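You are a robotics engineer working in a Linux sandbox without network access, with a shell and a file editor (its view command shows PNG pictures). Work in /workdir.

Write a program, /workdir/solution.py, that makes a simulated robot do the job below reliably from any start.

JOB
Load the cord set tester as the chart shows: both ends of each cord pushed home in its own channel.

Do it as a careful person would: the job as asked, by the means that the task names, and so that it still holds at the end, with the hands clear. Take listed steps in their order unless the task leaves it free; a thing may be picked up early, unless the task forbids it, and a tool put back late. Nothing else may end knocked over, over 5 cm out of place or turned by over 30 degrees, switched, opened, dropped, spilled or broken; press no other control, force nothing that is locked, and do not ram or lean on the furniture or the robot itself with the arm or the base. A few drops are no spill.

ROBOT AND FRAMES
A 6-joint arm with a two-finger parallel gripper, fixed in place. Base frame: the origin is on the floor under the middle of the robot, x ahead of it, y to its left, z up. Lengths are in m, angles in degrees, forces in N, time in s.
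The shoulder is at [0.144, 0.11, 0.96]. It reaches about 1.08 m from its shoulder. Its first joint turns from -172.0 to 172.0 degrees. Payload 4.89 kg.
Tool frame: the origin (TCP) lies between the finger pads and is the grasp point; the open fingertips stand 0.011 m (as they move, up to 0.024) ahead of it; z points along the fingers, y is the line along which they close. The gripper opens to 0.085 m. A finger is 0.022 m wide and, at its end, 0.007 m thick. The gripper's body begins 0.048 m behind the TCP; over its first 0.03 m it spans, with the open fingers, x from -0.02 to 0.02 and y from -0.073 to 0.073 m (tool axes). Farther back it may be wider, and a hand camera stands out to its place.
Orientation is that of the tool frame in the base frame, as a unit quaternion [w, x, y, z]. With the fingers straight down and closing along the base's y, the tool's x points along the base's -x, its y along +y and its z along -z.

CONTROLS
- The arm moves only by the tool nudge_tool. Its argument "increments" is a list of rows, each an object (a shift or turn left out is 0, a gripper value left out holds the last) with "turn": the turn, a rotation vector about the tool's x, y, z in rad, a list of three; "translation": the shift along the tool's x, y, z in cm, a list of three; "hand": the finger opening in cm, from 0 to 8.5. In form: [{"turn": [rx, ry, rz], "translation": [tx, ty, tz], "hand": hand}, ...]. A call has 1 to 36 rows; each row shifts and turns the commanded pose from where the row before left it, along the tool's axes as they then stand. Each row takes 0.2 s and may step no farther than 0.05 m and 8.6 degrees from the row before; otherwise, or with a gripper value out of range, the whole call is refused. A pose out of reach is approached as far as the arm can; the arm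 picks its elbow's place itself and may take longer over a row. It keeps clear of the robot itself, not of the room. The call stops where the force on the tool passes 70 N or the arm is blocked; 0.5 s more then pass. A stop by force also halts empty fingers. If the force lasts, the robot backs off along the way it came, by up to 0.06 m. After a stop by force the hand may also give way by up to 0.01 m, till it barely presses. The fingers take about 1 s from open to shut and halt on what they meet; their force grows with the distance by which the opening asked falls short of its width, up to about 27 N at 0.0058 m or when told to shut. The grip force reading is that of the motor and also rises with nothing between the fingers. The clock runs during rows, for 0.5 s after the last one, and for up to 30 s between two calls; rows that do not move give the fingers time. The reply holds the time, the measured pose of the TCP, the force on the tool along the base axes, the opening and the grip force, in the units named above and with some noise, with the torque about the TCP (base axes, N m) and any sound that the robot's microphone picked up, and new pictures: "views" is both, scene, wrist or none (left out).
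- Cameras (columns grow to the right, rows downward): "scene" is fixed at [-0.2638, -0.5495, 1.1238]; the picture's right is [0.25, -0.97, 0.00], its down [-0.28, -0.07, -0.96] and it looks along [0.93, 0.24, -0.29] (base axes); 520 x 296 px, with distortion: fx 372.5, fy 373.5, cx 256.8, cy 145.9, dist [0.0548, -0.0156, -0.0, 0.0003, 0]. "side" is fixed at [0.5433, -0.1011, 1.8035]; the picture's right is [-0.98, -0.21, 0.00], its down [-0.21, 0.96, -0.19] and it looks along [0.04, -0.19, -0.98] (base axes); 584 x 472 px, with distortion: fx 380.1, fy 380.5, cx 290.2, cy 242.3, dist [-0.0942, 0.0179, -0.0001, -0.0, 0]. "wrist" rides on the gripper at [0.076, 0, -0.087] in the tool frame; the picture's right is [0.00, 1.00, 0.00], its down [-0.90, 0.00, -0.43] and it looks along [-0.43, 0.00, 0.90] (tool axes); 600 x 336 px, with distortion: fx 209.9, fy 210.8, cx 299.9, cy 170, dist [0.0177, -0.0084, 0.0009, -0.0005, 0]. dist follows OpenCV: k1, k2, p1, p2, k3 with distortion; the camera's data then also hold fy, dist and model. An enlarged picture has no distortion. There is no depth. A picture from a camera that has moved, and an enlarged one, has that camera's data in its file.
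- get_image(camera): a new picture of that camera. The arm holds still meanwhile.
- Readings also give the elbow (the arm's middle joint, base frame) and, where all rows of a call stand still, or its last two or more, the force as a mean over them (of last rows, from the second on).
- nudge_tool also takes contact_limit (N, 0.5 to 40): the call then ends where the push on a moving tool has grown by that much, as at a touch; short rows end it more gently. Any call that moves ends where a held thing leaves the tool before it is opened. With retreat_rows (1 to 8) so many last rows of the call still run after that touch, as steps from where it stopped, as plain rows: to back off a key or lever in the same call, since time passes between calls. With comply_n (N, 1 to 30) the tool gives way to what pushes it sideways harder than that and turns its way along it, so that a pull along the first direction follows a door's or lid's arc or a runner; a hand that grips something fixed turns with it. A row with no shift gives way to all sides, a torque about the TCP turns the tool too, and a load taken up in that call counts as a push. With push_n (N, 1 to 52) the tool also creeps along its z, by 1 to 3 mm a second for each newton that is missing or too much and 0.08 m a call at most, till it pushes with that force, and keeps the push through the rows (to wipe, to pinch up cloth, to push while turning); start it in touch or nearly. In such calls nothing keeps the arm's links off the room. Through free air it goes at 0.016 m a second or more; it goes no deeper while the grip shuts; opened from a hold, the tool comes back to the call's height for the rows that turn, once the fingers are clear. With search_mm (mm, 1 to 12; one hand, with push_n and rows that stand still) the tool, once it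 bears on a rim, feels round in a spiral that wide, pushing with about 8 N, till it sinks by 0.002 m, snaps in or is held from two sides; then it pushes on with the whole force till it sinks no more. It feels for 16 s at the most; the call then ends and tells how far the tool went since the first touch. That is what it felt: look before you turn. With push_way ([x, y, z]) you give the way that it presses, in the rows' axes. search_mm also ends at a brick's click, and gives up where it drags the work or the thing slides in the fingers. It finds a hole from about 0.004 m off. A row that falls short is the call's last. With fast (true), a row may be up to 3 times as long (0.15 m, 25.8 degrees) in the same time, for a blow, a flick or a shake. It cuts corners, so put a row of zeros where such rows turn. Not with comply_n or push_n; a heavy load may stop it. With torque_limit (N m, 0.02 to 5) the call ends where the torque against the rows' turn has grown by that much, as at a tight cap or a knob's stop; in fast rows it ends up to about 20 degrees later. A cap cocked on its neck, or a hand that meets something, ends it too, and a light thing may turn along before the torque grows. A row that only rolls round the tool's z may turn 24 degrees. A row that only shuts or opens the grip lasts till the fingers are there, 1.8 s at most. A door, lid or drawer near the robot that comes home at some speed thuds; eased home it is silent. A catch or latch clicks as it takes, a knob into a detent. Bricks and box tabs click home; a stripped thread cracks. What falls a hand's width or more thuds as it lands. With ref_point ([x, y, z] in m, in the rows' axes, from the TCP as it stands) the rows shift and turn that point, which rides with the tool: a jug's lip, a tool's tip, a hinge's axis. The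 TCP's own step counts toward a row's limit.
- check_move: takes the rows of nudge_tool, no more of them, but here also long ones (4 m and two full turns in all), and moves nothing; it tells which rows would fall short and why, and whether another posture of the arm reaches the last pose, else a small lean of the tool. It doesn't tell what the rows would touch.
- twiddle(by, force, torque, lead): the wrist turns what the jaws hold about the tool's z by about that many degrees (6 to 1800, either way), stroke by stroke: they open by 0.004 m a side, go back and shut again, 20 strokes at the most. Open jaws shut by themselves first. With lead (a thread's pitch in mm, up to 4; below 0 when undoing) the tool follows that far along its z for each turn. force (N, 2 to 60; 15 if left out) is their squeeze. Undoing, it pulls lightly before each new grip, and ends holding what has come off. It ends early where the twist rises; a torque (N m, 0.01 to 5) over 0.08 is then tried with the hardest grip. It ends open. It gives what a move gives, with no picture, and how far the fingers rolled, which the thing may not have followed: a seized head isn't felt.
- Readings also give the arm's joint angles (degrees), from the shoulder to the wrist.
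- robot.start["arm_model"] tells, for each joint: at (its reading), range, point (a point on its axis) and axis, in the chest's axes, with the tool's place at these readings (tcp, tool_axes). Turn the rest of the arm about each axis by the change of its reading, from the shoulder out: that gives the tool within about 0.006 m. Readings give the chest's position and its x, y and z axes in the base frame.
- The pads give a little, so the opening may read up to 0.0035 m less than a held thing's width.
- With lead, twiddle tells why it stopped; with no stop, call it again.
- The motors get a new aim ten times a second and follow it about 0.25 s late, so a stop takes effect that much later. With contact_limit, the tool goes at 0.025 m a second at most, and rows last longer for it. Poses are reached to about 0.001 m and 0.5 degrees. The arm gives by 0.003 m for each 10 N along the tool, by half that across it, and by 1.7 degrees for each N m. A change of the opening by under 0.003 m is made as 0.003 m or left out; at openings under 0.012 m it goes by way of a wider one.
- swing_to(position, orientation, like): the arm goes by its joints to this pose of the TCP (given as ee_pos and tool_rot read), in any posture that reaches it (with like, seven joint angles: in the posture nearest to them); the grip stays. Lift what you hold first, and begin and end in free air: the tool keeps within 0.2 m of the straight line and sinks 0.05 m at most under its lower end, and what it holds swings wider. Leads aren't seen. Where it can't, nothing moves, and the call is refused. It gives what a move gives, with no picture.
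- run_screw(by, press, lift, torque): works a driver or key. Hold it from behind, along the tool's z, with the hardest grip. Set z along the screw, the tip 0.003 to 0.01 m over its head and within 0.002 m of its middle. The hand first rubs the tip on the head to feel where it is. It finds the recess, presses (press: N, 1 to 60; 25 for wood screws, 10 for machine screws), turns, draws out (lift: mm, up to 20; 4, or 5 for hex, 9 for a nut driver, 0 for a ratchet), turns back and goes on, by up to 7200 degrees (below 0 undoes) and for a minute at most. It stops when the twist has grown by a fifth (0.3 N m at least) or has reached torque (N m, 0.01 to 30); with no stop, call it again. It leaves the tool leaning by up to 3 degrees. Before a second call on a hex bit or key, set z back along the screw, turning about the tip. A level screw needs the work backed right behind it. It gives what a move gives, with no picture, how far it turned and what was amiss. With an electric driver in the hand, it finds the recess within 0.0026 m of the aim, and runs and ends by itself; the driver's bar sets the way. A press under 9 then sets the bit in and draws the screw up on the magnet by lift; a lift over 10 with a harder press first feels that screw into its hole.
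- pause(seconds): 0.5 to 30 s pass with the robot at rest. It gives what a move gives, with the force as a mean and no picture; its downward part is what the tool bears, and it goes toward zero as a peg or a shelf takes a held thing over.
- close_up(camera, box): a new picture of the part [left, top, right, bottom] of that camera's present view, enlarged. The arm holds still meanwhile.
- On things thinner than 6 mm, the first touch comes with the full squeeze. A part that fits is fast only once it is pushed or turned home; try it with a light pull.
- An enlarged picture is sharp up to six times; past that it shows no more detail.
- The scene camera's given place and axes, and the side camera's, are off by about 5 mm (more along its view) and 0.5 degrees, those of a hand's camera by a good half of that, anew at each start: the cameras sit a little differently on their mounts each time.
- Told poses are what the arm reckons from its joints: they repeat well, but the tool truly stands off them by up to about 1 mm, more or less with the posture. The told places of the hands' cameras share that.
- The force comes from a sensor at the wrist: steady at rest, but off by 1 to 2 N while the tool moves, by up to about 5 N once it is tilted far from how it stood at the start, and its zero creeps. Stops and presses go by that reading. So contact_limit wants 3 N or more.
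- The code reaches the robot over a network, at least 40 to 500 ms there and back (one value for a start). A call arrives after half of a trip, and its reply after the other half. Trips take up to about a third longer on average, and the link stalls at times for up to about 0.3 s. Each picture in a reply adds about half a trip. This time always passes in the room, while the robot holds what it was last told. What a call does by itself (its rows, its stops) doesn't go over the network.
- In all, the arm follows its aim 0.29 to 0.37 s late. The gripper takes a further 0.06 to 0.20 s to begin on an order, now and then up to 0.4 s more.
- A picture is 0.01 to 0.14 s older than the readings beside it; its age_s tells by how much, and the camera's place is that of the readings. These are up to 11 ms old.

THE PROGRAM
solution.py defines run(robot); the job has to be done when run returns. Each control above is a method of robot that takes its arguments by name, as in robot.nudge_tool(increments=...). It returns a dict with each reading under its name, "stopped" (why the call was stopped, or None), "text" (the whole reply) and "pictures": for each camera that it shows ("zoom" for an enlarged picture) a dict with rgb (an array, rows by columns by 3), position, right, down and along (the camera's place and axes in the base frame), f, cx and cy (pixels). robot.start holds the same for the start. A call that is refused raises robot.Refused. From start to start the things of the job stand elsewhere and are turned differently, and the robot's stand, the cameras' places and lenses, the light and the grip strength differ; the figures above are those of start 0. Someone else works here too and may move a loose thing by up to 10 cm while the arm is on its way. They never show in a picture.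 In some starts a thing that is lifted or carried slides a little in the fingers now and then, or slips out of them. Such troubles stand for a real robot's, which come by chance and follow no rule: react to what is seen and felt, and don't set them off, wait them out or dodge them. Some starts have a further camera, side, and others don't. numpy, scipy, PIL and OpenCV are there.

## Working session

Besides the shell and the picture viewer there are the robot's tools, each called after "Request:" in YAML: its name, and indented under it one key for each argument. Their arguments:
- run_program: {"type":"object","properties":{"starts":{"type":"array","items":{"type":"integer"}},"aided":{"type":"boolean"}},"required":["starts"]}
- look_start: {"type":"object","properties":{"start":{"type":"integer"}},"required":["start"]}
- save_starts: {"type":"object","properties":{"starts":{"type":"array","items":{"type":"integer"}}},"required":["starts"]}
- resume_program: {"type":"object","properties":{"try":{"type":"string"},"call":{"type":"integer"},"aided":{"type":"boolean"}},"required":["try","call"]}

Start 0 reads:
t: 0.0
ee_pos: [0.4793, -0.1509, 1.0833]
tool_rot: [0.0, 0.0, 1.0, 0.0]
force: [0.0, 0.0, 0.0]
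torque: [0.0, 0.0, 0.0]
opening: 0.0852
grasp_force: 0.1
joint angles: [-37.3, -8.6, 0.0, 106.6, 98.1, 90.0, -37.3]
elbow: [0.0138, 0.044, 1.3799]
chest position: [0.0001, 0.0001, 0.9599]
chest axes: [[1.0, 0.0002, 0.0], [-0.0002, 1.0, 0.0], [0.0, 0.0, 1.0]]
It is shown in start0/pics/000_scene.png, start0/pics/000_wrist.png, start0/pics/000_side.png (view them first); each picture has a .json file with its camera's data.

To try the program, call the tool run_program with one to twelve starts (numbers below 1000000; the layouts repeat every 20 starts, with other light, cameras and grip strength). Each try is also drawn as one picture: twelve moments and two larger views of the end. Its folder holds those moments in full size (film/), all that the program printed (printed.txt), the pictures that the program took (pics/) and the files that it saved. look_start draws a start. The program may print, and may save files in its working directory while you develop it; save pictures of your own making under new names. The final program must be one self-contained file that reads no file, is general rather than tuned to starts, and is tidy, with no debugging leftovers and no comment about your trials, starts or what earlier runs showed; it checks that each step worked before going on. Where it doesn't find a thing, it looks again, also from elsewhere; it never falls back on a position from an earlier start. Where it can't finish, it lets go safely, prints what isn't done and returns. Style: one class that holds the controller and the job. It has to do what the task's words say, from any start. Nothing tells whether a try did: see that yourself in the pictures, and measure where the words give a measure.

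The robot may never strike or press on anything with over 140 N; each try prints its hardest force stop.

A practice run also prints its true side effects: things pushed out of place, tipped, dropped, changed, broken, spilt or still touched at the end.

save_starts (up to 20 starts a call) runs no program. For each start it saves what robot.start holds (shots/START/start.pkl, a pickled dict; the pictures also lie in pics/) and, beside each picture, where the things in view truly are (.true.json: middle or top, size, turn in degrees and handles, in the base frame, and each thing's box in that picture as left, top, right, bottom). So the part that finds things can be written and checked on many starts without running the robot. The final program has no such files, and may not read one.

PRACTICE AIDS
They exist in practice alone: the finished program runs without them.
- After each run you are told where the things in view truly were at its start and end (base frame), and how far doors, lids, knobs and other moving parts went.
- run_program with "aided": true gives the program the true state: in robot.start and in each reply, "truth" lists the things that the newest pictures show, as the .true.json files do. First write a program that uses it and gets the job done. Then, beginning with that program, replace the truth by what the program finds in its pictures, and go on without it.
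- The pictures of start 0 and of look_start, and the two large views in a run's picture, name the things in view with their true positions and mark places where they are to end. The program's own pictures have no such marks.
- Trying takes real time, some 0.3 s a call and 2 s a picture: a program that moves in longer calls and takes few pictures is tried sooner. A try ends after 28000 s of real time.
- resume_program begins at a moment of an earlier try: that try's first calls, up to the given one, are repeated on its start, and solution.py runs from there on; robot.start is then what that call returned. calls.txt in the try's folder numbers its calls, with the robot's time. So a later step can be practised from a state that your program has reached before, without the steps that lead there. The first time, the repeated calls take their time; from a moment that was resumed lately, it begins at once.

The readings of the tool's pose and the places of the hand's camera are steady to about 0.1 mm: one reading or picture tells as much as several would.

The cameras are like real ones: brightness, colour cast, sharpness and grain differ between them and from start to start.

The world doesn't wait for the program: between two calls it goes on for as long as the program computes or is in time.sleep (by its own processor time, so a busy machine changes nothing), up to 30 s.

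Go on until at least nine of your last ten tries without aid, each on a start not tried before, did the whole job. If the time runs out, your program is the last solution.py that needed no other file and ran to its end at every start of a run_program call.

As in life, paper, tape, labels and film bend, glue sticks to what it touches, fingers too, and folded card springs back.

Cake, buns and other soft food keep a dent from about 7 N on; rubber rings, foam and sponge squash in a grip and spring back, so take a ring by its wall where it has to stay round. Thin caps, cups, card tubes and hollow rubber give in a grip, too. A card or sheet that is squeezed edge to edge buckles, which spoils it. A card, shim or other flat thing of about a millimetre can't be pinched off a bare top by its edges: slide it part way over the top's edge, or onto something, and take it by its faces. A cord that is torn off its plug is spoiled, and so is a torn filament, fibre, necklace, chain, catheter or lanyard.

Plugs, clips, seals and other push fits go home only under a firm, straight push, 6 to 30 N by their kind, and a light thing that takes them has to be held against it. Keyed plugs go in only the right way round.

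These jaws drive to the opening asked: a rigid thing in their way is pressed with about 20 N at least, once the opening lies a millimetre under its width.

```bash
cd /workdir; ls -laR . | head -50; for f in start0/pics/*.json; do echo $f; cat $f; echo; done; nproc; free -g
```

```text
.:
total 16
drwxr-xr-x  4 agent agent 4096 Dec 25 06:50 .
drwxr-xr-x 22 root  root  4096 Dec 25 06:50 ..
drwxr-xr-x  2 agent agent 4096 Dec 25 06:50 pics
drwxr-xr-x  3 agent agent 4096 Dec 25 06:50 start0

./pics:
total 8
drwxr-xr-x 2 agent agent 4096 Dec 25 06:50 .
drwxr-xr-x 4 agent agent 4096 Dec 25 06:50 ..

./start0:
total 12
drwxr-xr-x 3 agent agent 4096 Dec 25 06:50 .
drwxr-xr-x 4 agent agent 4096 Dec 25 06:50 ..
drwxr-xr-x 2 agent agent 4096 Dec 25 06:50 pics

./start0/pics:
total 908
drwxr-xr-x 2 agent agent   4096 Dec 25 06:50 .
drwxr-xr-x 3 agent agent   4096 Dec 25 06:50 ..
-rw-r--r-- 1 agent agent    275 Jan  1  1970 000_scene.json
-rw-r--r-- 1 agent agent 200294 Jan  1  1970 000_scene.png
-rw-r--r-- 1 agent agent    276 Jan  1  1970 000_side.json
-rw-r--r-- 1 agent agent 398847 Jan  1  1970 000_side.png
-rw-r--r-- 1 agent agent    275 Jan  1  1970 000_wrist.json
-rw-r--r-- 1 agent agent 303838 Jan  1  1970 000_wrist.png
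start0/pics/000_scene.json
{"position": [-0.2638, -0.5495, 1.1238], "right": [0.2518, -0.9678, 0.0], "down": [-0.2813, -0.0732, -0.9568], "along": [0.926, 0.2409, -0.2907], "f": 372.5, "cx": 256.8, "cy": 145.9, "fy": 373.5, "dist": [0.0548, -0.0156, -0.0, 0.0003, 0], "model": "radial", "age_s": 0.093}
start0/pics/000_side.json
{"position": [0.5433, -0.1011, 1.8035], "right": [-0.9766, -0.2149, 0.0], "down": [-0.211, 0.9589, -0.1895], "along": [0.0407, -0.1851, -0.9819], "f": 380.1, "cx": 290.2, "cy": 242.3, "fy": 380.5, "dist": [-0.0942, 0.0179, -0.0001, -0.0, 0], "model": "radial", "age_s": 0.111}
start0/pics/000_wrist.json
{"position": [0.4026, -0.1509, 1.1698], "right": [-0.0006, 1.0, 0.0012], "down": [0.9017, 0.0001, 0.4324], "along": [0.4324, 0.0013, -0.9017], "f": 209.9, "cx": 299.9, "cy": 170.0, "fy": 210.8, "dist": [0.0177, -0.0084, 0.0009, -0.0005, 0], "model": "radial", "age_s": 0.038}
2
               total        used        free      shared  buff/cache   available
Mem:               3           0           3           0           0           3
Swap:              0           0           0
```

View /workdir/start0/pics/000_scene.png

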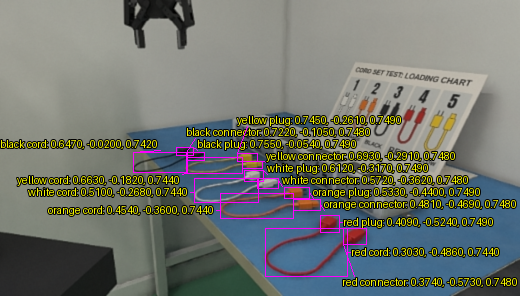

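View /workdir/start0/pics/000_wrist.png

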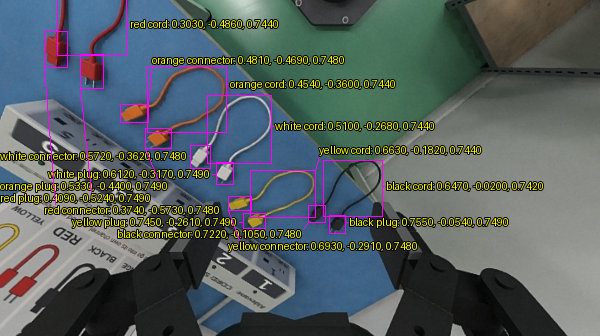

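View /workdir/start0/pics/000_side.png

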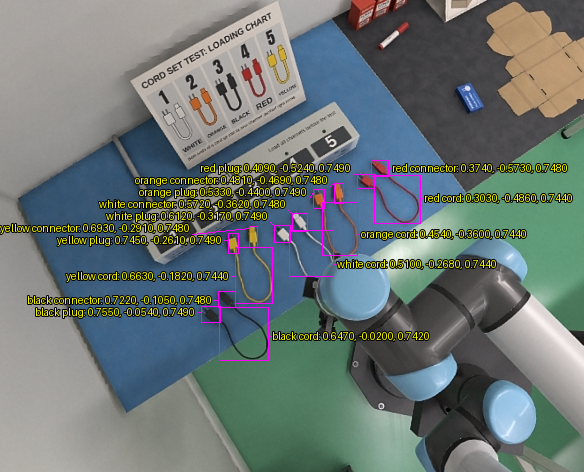

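Request:
save_starts:
  starts: [0,1,2,3,4,5,6,7,8,9,10,11,12,13,14,15,16,17,18,19]

```text
shots/0: start.pkl, pics/000_scene.true.json, pics/000_wrist.true.json, pics/000_side.true.json
shots/1: start.pkl, pics/000_scene.true.json, pics/000_wrist.true.json, pics/000_side.true.json
shots/2: start.pkl, pics/000_scene.true.json, pics/000_wrist.true.json, pics/000_side.true.json
shots/3: start.pkl, pics/000_scene.true.json, pics/000_wrist.true.json, pics/000_side.true.json
shots/4: start.pkl, pics/000_scene.true.json, pics/000_wrist.true.json, pics/000_side.true.json
shots/5: start.pkl, pics/000_scene.true.json, pics/000_wrist.true.json, pics/000_side.true.json
shots/6: start.pkl, pics/000_scene.true.json, pics/000_wrist.true.json, pics/000_side.true.json
shots/7: start.pkl, pics/000_scene.true.json, pics/000_wrist.true.json, pics/000_side.true.json
shots/8: start.pkl, pics/000_scene.true.json, pics/000_wrist.true.json, pics/000_side.true.json
shots/9: start.pkl, pics/000_scene.true.json, pics/000_wrist.true.json, pics/000_side.true.json
shots/10: start.pkl, pics/000_scene.true.json, pics/000_wrist.true.json, pics/000_side.true.json
shots/11: start.pkl, pics/000_scene.true.json, pics/000_wrist.true.json, pics/000_side.true.json
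shots/12: start.pkl, pics/000_scene.true.json, pics/000_wrist.true.json, pics/000_side.true.json
shots/13: start.pkl, pics/000_scene.true.json, pics/000_wrist.true.json, pics/000_side.true.json
shots/14: start.pkl, pics/000_scene.true.json, pics/000_wrist.true.json, pics/000_side.true.json
shots/15: start.pkl, pics/000_scene.true.json, pics/000_wrist.true.json, pics/000_side.true.json
shots/16: start.pkl, pics/000_scene.true.json, pics/000_wrist.true.json, pics/000_side.true.json
shots/17: start.pkl, pics/000_scene.true.json, pics/000_wrist.true.json, pics/000_side.true.json
shots/18: start.pkl, pics/000_scene.true.json, pics/000_wrist.true.json, pics/000_side.true.json
shots/19: start.pkl, pics/000_scene.true.json, pics/000_wrist.true.json, pics/000_side.true.json
```

```bash
cd /workdir; ls shots/0 shots/0/pics; cat shots/0/pics/000_side.true.json; echo; python3 -c "
import pickle
d=pickle.load(open('shots/0/start.pkl','rb'))
for k,v in d.items():
    if k=='pictures':
        for c,p in v.items(): print(c,{a:(b if a!='rgb' else b.shape) for a,b in p.items()})
    else: print(k,v)
"; python3 -c "import cv2,scipy,numpy,sys;print(cv2.__version__,scipy.__version__,numpy.__version__,sys.version)"; pip list 2>/dev/null
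```

```text
shots/0:
pics
start.pkl

shots/0/pics:
000_scene.json
000_scene.png
000_scene.true.json
000_side.json
000_side.png
000_side.true.json
000_wrist.json
000_wrist.png
000_wrist.true.json
{"time_s": 0.0, "things": [{"name": "white cord", "centre": [0.51, -0.268, 0.744], "corners": [[0.552, -0.344, 0.748], [0.589, -0.302, 0.749], [0.488, -0.209, 0.742], [0.452, -0.245, 0.742]], "top_z": 0.749, "box": [289, 230, 333, 276]}, {"name": "white plug", "centre": [0.612, -0.317, 0.749], "size": [0.024, 0.018, 0.058], "yaw": -124.0, "tilt": 90, "foot_top_z": [0.74, 0.758], "box": [274, 225, 290, 242]}, {"name": "white connector", "centre": [0.572, -0.362, 0.748], "size": [0.021, 0.016, 0.057], "yaw": -132.0, "tilt": 90, "foot_top_z": [0.74, 0.756], "box": [292, 213, 307, 231]}, {"name": "orange cord", "centre": [0.454, -0.36, 0.744], "corners": [[0.52, -0.417, 0.749], [0.449, -0.296, 0.742], [0.404, -0.316, 0.742], [0.471, -0.445, 0.748]], "top_z": 0.749, "box": [322, 202, 357, 255]}, {"name": "orange plug", "centre": [0.533, -0.44, 0.749], "size": [0.024, 0.018, 0.058], "yaw": -149.0, "tilt": 90, "foot_top_z": [0.74, 0.758], "box": [313, 189, 324, 208]}, {"name": "orange connector", "centre": [0.481, -0.469, 0.748], "size": [0.021, 0.016, 0.057], "yaw": -157.0, "tilt": 90, "foot_top_z": [0.74, 0.756], "box": [334, 183, 343, 203]}, {"name": "black cord", "centre": [0.647, -0.02, 0.742], "corners": [[0.699, -0.09, 0.748], [0.73, -0.043, 0.749], [0.618, 0.035, 0.738], [0.587, -0.006, 0.739]], "top_z": 0.749, "box": [219, 307, 268, 360]}, {"name": "black plug", "centre": [0.755, -0.054, 0.749], "size": [0.024, 0.018, 0.058], "yaw": -115.0, "tilt": 90, "foot_top_z": [0.74, 0.758], "box": [201, 306, 220, 322]}, {"name": "black connector", "centre": [0.722, -0.105, 0.748], "size":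 [0.021, 0.016, 0.057], "yaw": -123.0, "tilt": 90, "foot_top_z": [0.74, 0.756], "box": [218, 291, 235, 307]}, {"name": "red cord", "centre": [0.303, -0.486, 0.744], "corners": [[0.352, -0.558, 0.748], [0.385, -0.512, 0.749], [0.275, -0.428, 0.742], [0.246, -0.49, 0.742]], "top_z": 0.749, "box": [374, 175, 420, 223]}, {"name": "red plug", "centre": [0.409, -0.524, 0.749], "size": [0.024, 0.018, 0.058], "yaw": -116.0, "tilt": 90, "foot_top_z": [0.74, 0.758], "box": [357, 174, 374, 188]}, {"name": "red connector", "centre": [0.374, -0.573, 0.748], "size": [0.021, 0.016, 0.057], "yaw": -124.0, "tilt": 90, "foot_top_z": [0.74, 0.756], "box": [371, 160, 388, 176]}, {"name": "yellow cord", "centre": [0.663, -0.182, 0.744], "corners": [[0.731, -0.238, 0.749], [0.65, -0.117, 0.742], [0.61, -0.147, 0.742], [0.683, -0.267, 0.748]], "top_z": 0.749, "box": [235, 247, 272, 303]}, {"name": "yellow plug", "centre": [0.745, -0.261, 0.749], "size": [0.024, 0.018, 0.058], "yaw": -150.0, "tilt": 90, "foot_top_z": [0.74, 0.758], "box": [228, 233, 238, 253]}, {"name": "yellow connector", "centre": [0.693, -0.291, 0.748], "size": [0.021, 0.016, 0.057], "yaw": -158.0, "tilt": 90, "foot_top_z": [0.74, 0.756], "box": [249, 226, 257, 247]}]}
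stopped None
text t: 0.0
ee_pos: [0.4793, -0.1509, 1.0833]
tool_rot: [0.0, 0.0, 1.0, 0.0]
force: [0.0, 0.0, 0.0]
torque: [0.0, 0.0, 0.0]
opening: 0.0852
grasp_force: 0.1
joint angles: [-37.3, -8.6, 0.0, 106.6, 98.1, 90.0, -37.3]
elbow: [0.0138, 0.044, 1.3799]
chest position: [0.0001, 0.0001, 0.9599]
chest axes: [[1.0, 0.0002, 0.0], [-0.0002, 1.0, 0.0], [0.0, 0.0, 1.0]]
t 0.0
ee_pos [0.4793, -0.1509, 1.0833]
tool_rot [0.0, 0.0, 1.0, 0.0]
force [0.0, 0.0, 0.0]
torque [0.0, 0.0, 0.0]
opening 0.0852
grasp_force 0.1
joint angles [-37.3, -8.6, 0.0, 106.6, 98.1, 90.0, -37.3]
elbow [0.0138, 0.044, 1.3799]
chest position [0.0001, 0.0001, 0.9599]
chest axes [[1.0, 0.0002, 0.0], [-0.0002, 1.0, 0.0], [0.0, 0.0, 1.0]]
scene {'position': array([-0.2638, -0.5495,  1.1238]), 'right': array([ 0.2518, -0.9678,  0.    ]), 'down': array([-0.2813, -0.0732, -0.9568]), 'along': array([ 0.926 ,  0.2409, -0.2907]), 'f': 372.5, 'cx': 256.8, 'cy': 145.9, 'fy': 373.5, 'dist': array([ 0.0548, -0.0156, -0.    ,  0.0003,  0.    ]), 'model': 'radial', 'age_s': 0.093, 'rgb': (296, 520, 3)}
wrist {'position': array([ 0.4026, -0.1509,  1.1698]), 'right': array([-6.0e-04,  1.0e+00,  1.2e-03]), 'down': array([9.017e-01, 1.000e-04, 4.324e-01]), 'along': array([ 0.4324,  0.0013, -0.9017]), 'f': 209.9, 'cx': 299.9, 'cy': 170.0, 'fy': 210.8, 'dist': array([ 0.0177, -0.0084,  0.0009, -0.0005,  0.    ]), 'model': 'radial', 'age_s': 0.038, 'rgb': (336, 600, 3)}
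side {'position': array([ 0.5433, -0.1011,  1.8035]), 'right': array([-0.9766, -0.2149,  0.    ]), 'down': array([-0.211 ,  0.9589, -0.1895]), 'along': array([ 0.0407, -0.1851, -0.9819]), 'f': 380.1, 'cx': 290.2, 'cy': 242.3, 'fy': 380.5, 'dist': array([-0.0942,  0.0179, -0.0001, -0.    ,  0.    ]), 'model': 'radial', 'age_s': 0.111, 'rgb': (472, 584, 3)}
arm_model {'at': [-37.32, -8.57, 0.0, 106.63, 98.08, 90.0, -37.34], 'range': [[-170.0, 170.0], [-95.0, 112.0], [0.0, 0.0], [2.0, 164.0], [-66.0, 273.0], [-170.0, 170.0], [-175.0, 175.0]], 'point': [[0.06, 0.0, 0.0], [0.1437, 0.1097, 0.0], [0.1437, 0.1097, 0.0], [0.0139, 0.044, 0.4203], [0.3225, -0.1914, 0.3653], [0.3996, -0.0904, 0.3653], [0.4791, -0.151, 0.2653]], 'axis': [[0.0, 0.0, 1.0], [0.6063, 0.7952, 0.0], [0.0, 0.0, 0.0], [0.6063, 0.7952, 0.0], [-0.6063, -0.7952, 0.0], [-0.7952, 0.6063, -0.0003], [0.0002, -0.0001, -1.0]], 'slides': [False, False, False, False, False, False, False], 'tcp': [0.4791, -0.151, 0.1233], 'tool_axes': [[-1.0, -0.0003, -0.0002], [-0.0003, 1.0, -0.0001], [0.0002, -0.0001, -1.0]]}
4.12.0 1.16.1 2.3.5 3.13.15 (main, Aug  5 2026, 12:25:43) [GCC 15.3.0]
```

```bash
cd /workdir; mkdir -p tmp; cat > tmp/mont.py <<'E'
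import pickle,numpy as np,cv2
for cam in ['scene','wrist','side']:
    ims=[]
    for s in range(20):
        d=pickle.load(open(f'shots/{s}/start.pkl','rb'))
        if cam=='scene': print(s,d['ee_pos'],d['tool_rot'],d['chest position'],{c:p['rgb'].shape for c,p in d['pictures'].items()}, d['pictures']['wrist']['f'])
        if cam not in d['pictures']: continue
        im=d['pictures'][cam]['rgb'][:,:,::-1].copy()
        cv2.putText(im,str(s),(5,20),0,0.7,(0,255,255),2)
        ims.append(im)
    H=max(i.shape[0] for i in ims);W=max(i.shape[1] for i in ims)
    ims=[cv2.copyMakeBorder(i,0,H-i.shape[0],0,W-i.shape[1],0) for i in ims]
    while len(ims)%12: ims.append(np.zeros_like(ims[0]))
    for k in range(0,len(ims),12):
        cv2.imwrite(f'tmp/m_{cam}_{k//12}.png',np.vstack([np.hstack(ims[k+r*3:k+r*3+3]) for r in range(4)]))
E
python3 tmp/mont.py; python3 -c "
import json
for s in range(20):
    t=json.load(open(f'shots/{s}/pics/000_side.true.json'))['things']
    print(s,[(x['name'],x['centre']) for x in t if 'cord' not in x['name'] and 'connector' not in x['name']])
"
```

```text
0 [0.4793, -0.1509, 1.0833] [0.0, 0.0, 1.0, 0.0] [0.0001, 0.0001, 0.9599] {'scene': (296, 520, 3), 'wrist': (336, 600, 3), 'side': (472, 584, 3)} 209.9
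1 [0.159, -0.4631, 1.051] [0.0, 0.0, 1.0, 0.0] [0.0002, -0.0001, 0.9599] {'scene': (296, 520, 3), 'wrist': (336, 600, 3), 'side': (472, 584, 3)} 209.9
2 [0.3842, -0.3445, 1.1177] [0.0, 0.0, 1.0, 0.0] [0.0002, 0.0, 0.9601] {'scene': (296, 520, 3), 'wrist': (336, 600, 3), 'side': (472, 584, 3)} 209.9
3 [0.3116, -0.3723, 1.0289] [0.0, -0.002, 1.0, 0.0] [0.0, -0.0, 0.9601] {'scene': (296, 520, 3), 'wrist': (336, 600, 3), 'side': (472, 584, 3)} 209.9
4 [0.4378, -0.392, 1.0562] [0.0, 0.0, 1.0, 0.0] [0.0001, -0.0001, 0.96] {'scene': (296, 520, 3), 'wrist': (336, 600, 3), 'side': (472, 584, 3)} 209.9
5 [0.5905, -0.2014, 1.0629] [0.0, 0.0, 1.0, 0.0] [-0.0001, -0.0001, 0.9598] {'scene': (296, 520, 3), 'wrist': (336, 600, 3), 'side': (472, 584, 3)} 209.9
6 [0.5592, 0.0355, 1.0691] [0.0, 0.0, 1.0, 0.0] [-0.0001, -0.0001, 0.9599] {'scene': (296, 520, 3), 'wrist': (336, 600, 3), 'side': (472, 584, 3)} 209.9
7 [0.292, -0.574, 1.0209] [0.0, 0.0, 1.0, 0.0] [-0.0, -0.0001, 0.96] {'scene': (296, 520, 3), 'wrist': (336, 600, 3), 'side': (472, 584, 3)} 209.9
8 [0.6087, 0.1371, 1.0454] [0.001, 0.0, 1.0, -0.001] [-0.0001, 0.0001, 0.96] {'scene': (296, 520, 3), 'wrist': (336, 600, 3), 'side': (472, 584, 3)} 209.9
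9 [0.423, -0.1197, 1.0407] [0.001, 0.0, 1.0, 0.0] [-0.0, 0.0, 0.96] {'scene': (296, 520, 3), 'wrist': (336, 600, 3), 'side': (472, 584, 3)} 209.9
10 [0.3457, -0.456, 1.0689] [0.0, 0.0, 1.0, 0.0] [0.0001, -0.0001, 0.9603] {'scene': (296, 520, 3), 'wrist': (336, 600, 3), 'side': (472, 584, 3)} 209.9
11 [0.4063, -0.1622, 1.1089] [0.0, 0.0, 1.0, -0.001] [-0.0001, -0.0, 0.96] {'scene': (296, 520, 3), 'wrist': (336, 600, 3), 'side': (472, 584, 3)} 209.9
12 [0.1473, -0.4187, 1.0924] [0.0, 0.0, 1.0, 0.0] [0.0001, -0.0, 0.9601] {'scene': (296, 520, 3), 'wrist': (336, 600, 3), 'side': (472, 584, 3)} 209.9
13 [0.3648, -0.4315, 1.0571] [0.001, -0.002, 1.0, 0.0] [-0.0001, -0.0002, 0.9598] {'scene': (296, 520, 3), 'wrist': (336, 600, 3), 'side': (472, 584, 3)} 209.9
14 [0.6295, -0.0625, 1.0751] [0.0, 0.0, 1.0, 0.0] [-0.0002, -0.0002, 0.96] {'scene': (296, 520, 3), 'wrist': (336, 600, 3), 'side': (472, 584, 3)} 209.9
15 [0.4495, -0.2746, 1.0109] [0.0, 0.0, 1.0, 0.0] [-0.0, -0.0001, 0.9601] {'scene': (296, 520, 3), 'wrist': (336, 600, 3), 'side': (472, 584, 3)} 209.9
16 [0.4864, -0.396, 1.0331] [0.0, -0.001, 1.0, 0.0] [-0.0001, -0.0, 0.96] {'scene': (296, 520, 3), 'wrist': (336, 600, 3), 'side': (472, 584, 3)} 209.9
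17 [0.2588, -0.4806, 1.1164] [0.0, 0.001, 1.0, 0.001] [0.0, -0.0, 0.9599] {'scene': (296, 520, 3), 'wrist': (336, 600, 3), 'side': (472, 584, 3)} 209.9
18 [0.5519, -0.2055, 1.0519] [0.0, -0.001, 1.0, 0.0] [0.0, 0.0, 0.9601] {'scene': (296, 520, 3), 'wrist': (336, 600, 3), 'side': (472, 584, 3)} 209.9
19 [0.1606, -0.4286, 1.0622] [0.0, 0.0, 1.0, 0.0] [-0.0001, 0.0001, 0.96] {'scene': (296, 520, 3), 'wrist': (336, 600, 3), 'side': (472, 584, 3)} 209.9
0 [('white plug', [0.612, -0.317, 0.749]), ('orange plug', [0.533, -0.44, 0.749]), ('black plug', [0.755, -0.054, 0.749]), ('red plug', [0.409, -0.524, 0.749]), ('yellow plug', [0.745, -0.261, 0.749])]
1 [('white plug', [0.508, -0.438, 0.749]), ('orange plug', [0.404, -0.512, 0.749]), ('black plug', [0.689, -0.19, 0.749]), ('red plug', [0.319, -0.681, 0.749]), ('yellow plug', [0.592, -0.313, 0.749])]
2 [('white plug', [0.726, -0.4, 0.749]), ('orange plug', [0.64, -0.47, 0.749]), ('black plug', [0.813, -0.135, 0.749]), ('red plug', [0.515, -0.585, 0.749]), ('yellow plug', [0.813, -0.263, 0.749])]
3 [('white plug', [0.568, -0.224, 0.749]), ('orange plug', [0.455, -0.326, 0.749]), ('black plug', [0.728, 0.008, 0.749]), ('red plug', [0.344, -0.498, 0.749]), ('yellow plug', [0.676, -0.119, 0.749])]
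4 [('white plug', [0.613, -0.297, 0.749]), ('orange plug', [0.448, -0.414, 0.749]), ('black plug', [0.745, -0.099, 0.749]), ('red plug', [0.382, -0.523, 0.749]), ('yellow plug', [0.706, -0.222, 0.749])]
5 [('white plug', [0.626, -0.336, 0.749]), ('orange plug', [0.495, -0.459, 0.749]), ('black plug', [0.878, -0.126, 0.749]), ('red plug', [0.37, -0.481, 0.749]), ('yellow plug', [0.757, -0.236, 0.749])]
6 [('white plug', [0.452, -0.342, 0.749]), ('orange plug', [0.397, -0.466, 0.749]), ('black plug', [0.68, -0.176, 0.749]), ('red plug', [0.218, -0.506, 0.749]), ('yellow plug', [0.52, -0.227, 0.749])]
7 [('white plug', [0.632, -0.314, 0.749]), ('orange plug', [0.496, -0.401, 0.749]), ('black plug', [0.813, -0.173, 0.749]), ('red plug', [0.439, -0.516, 0.749]), ('yellow plug', [0.722, -0.241, 0.749])]
8 [('white plug', [0.557, -0.304, 0.749]), ('orange plug', [0.446, -0.404, 0.749]), ('black plug', [0.732, -0.116, 0.749]), ('red plug', [0.331, -0.442, 0.749]), ('yellow plug', [0.669, -0.249, 0.749])]
9 [('white plug', [0.457, -0.415, 0.749]), ('orange plug', [0.357, -0.532, 0.749]), ('black plug', [0.637, -0.171, 0.749]), ('red plug', [0.255, -0.605, 0.749]), ('yellow plug', [0.54, -0.303, 0.749])]
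10 [('white plug', [0.51, -0.426, 0.749]), ('orange plug', [0.384, -0.51, 0.749]), ('black plug', [0.781, -0.181, 0.749]), ('red plug', [0.273, -0.56, 0.749]), ('yellow plug', [0.587, -0.251, 0.749])]
11 [('white plug', [0.584, -0.255, 0.749]), ('orange plug', [0.527, -0.356, 0.749]), ('black plug', [0.804, -0.042, 0.749]), ('red plug', [0.386, -0.456, 0.749]), ('yellow plug', [0.678, -0.136, 0.749])]
12 [('white plug', [0.535, -0.388, 0.749]), ('orange plug', [0.494, -0.497, 0.749]), ('black plug', [0.784, -0.205, 0.749]), ('red plug', [0.424, -0.576, 0.749]), ('yellow plug', [0.703, -0.303, 0.749])]
13 [('white plug', [0.524, -0.461, 0.749]), ('orange plug', [0.397, -0.527, 0.749]), ('black plug', [0.666, -0.21, 0.749]), ('red plug', [0.296, -0.61, 0.749]), ('yellow plug', [0.623, -0.333, 0.749])]
14 [('white plug', [0.731, -0.344, 0.749]), ('orange plug', [0.623, -0.42, 0.749]), ('black plug', [0.834, -0.125, 0.749]), ('red plug', [0.45, -0.503, 0.749]), ('yellow plug', [0.76, -0.223, 0.749])]
15 [('white plug', [0.682, -0.359, 0.749]), ('orange plug', [0.605, -0.444, 0.749]), ('black plug', [0.801, -0.102, 0.749]), ('red plug', [0.483, -0.573, 0.749]), ('yellow plug', [0.777, -0.234, 0.749])]
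16 [('white plug', [0.529, -0.386, 0.749]), ('orange plug', [0.43, -0.442, 0.749]), ('black plug', [0.722, -0.16, 0.749]), ('red plug', [0.337, -0.532, 0.749]), ('yellow plug', [0.658, -0.252, 0.749]), ('loading chart', [0.711, -0.667, 0.873])]
17 [('white plug', [0.518, -0.435, 0.749]), ('orange plug', [0.449, -0.551, 0.749]), ('black plug', [0.707, -0.27, 0.749]), ('red plug', [0.263, -0.674, 0.749]), ('yellow plug', [0.643, -0.357, 0.749])]
18 [('white plug', [0.684, -0.372, 0.749]), ('orange plug', [0.565, -0.433, 0.749]), ('black plug', [0.858, -0.134, 0.749]), ('red plug', [0.437, -0.504, 0.749]), ('yellow plug', [0.764, -0.245, 0.749])]
19 [('white plug', [0.541, -0.387, 0.749]), ('orange plug', [0.474, -0.514, 0.749]), ('black plug', [0.721, -0.19, 0.749]), ('red plug', [0.312, -0.608, 0.749]), ('yellow plug', [0.653, -0.322, 0.749])]
```

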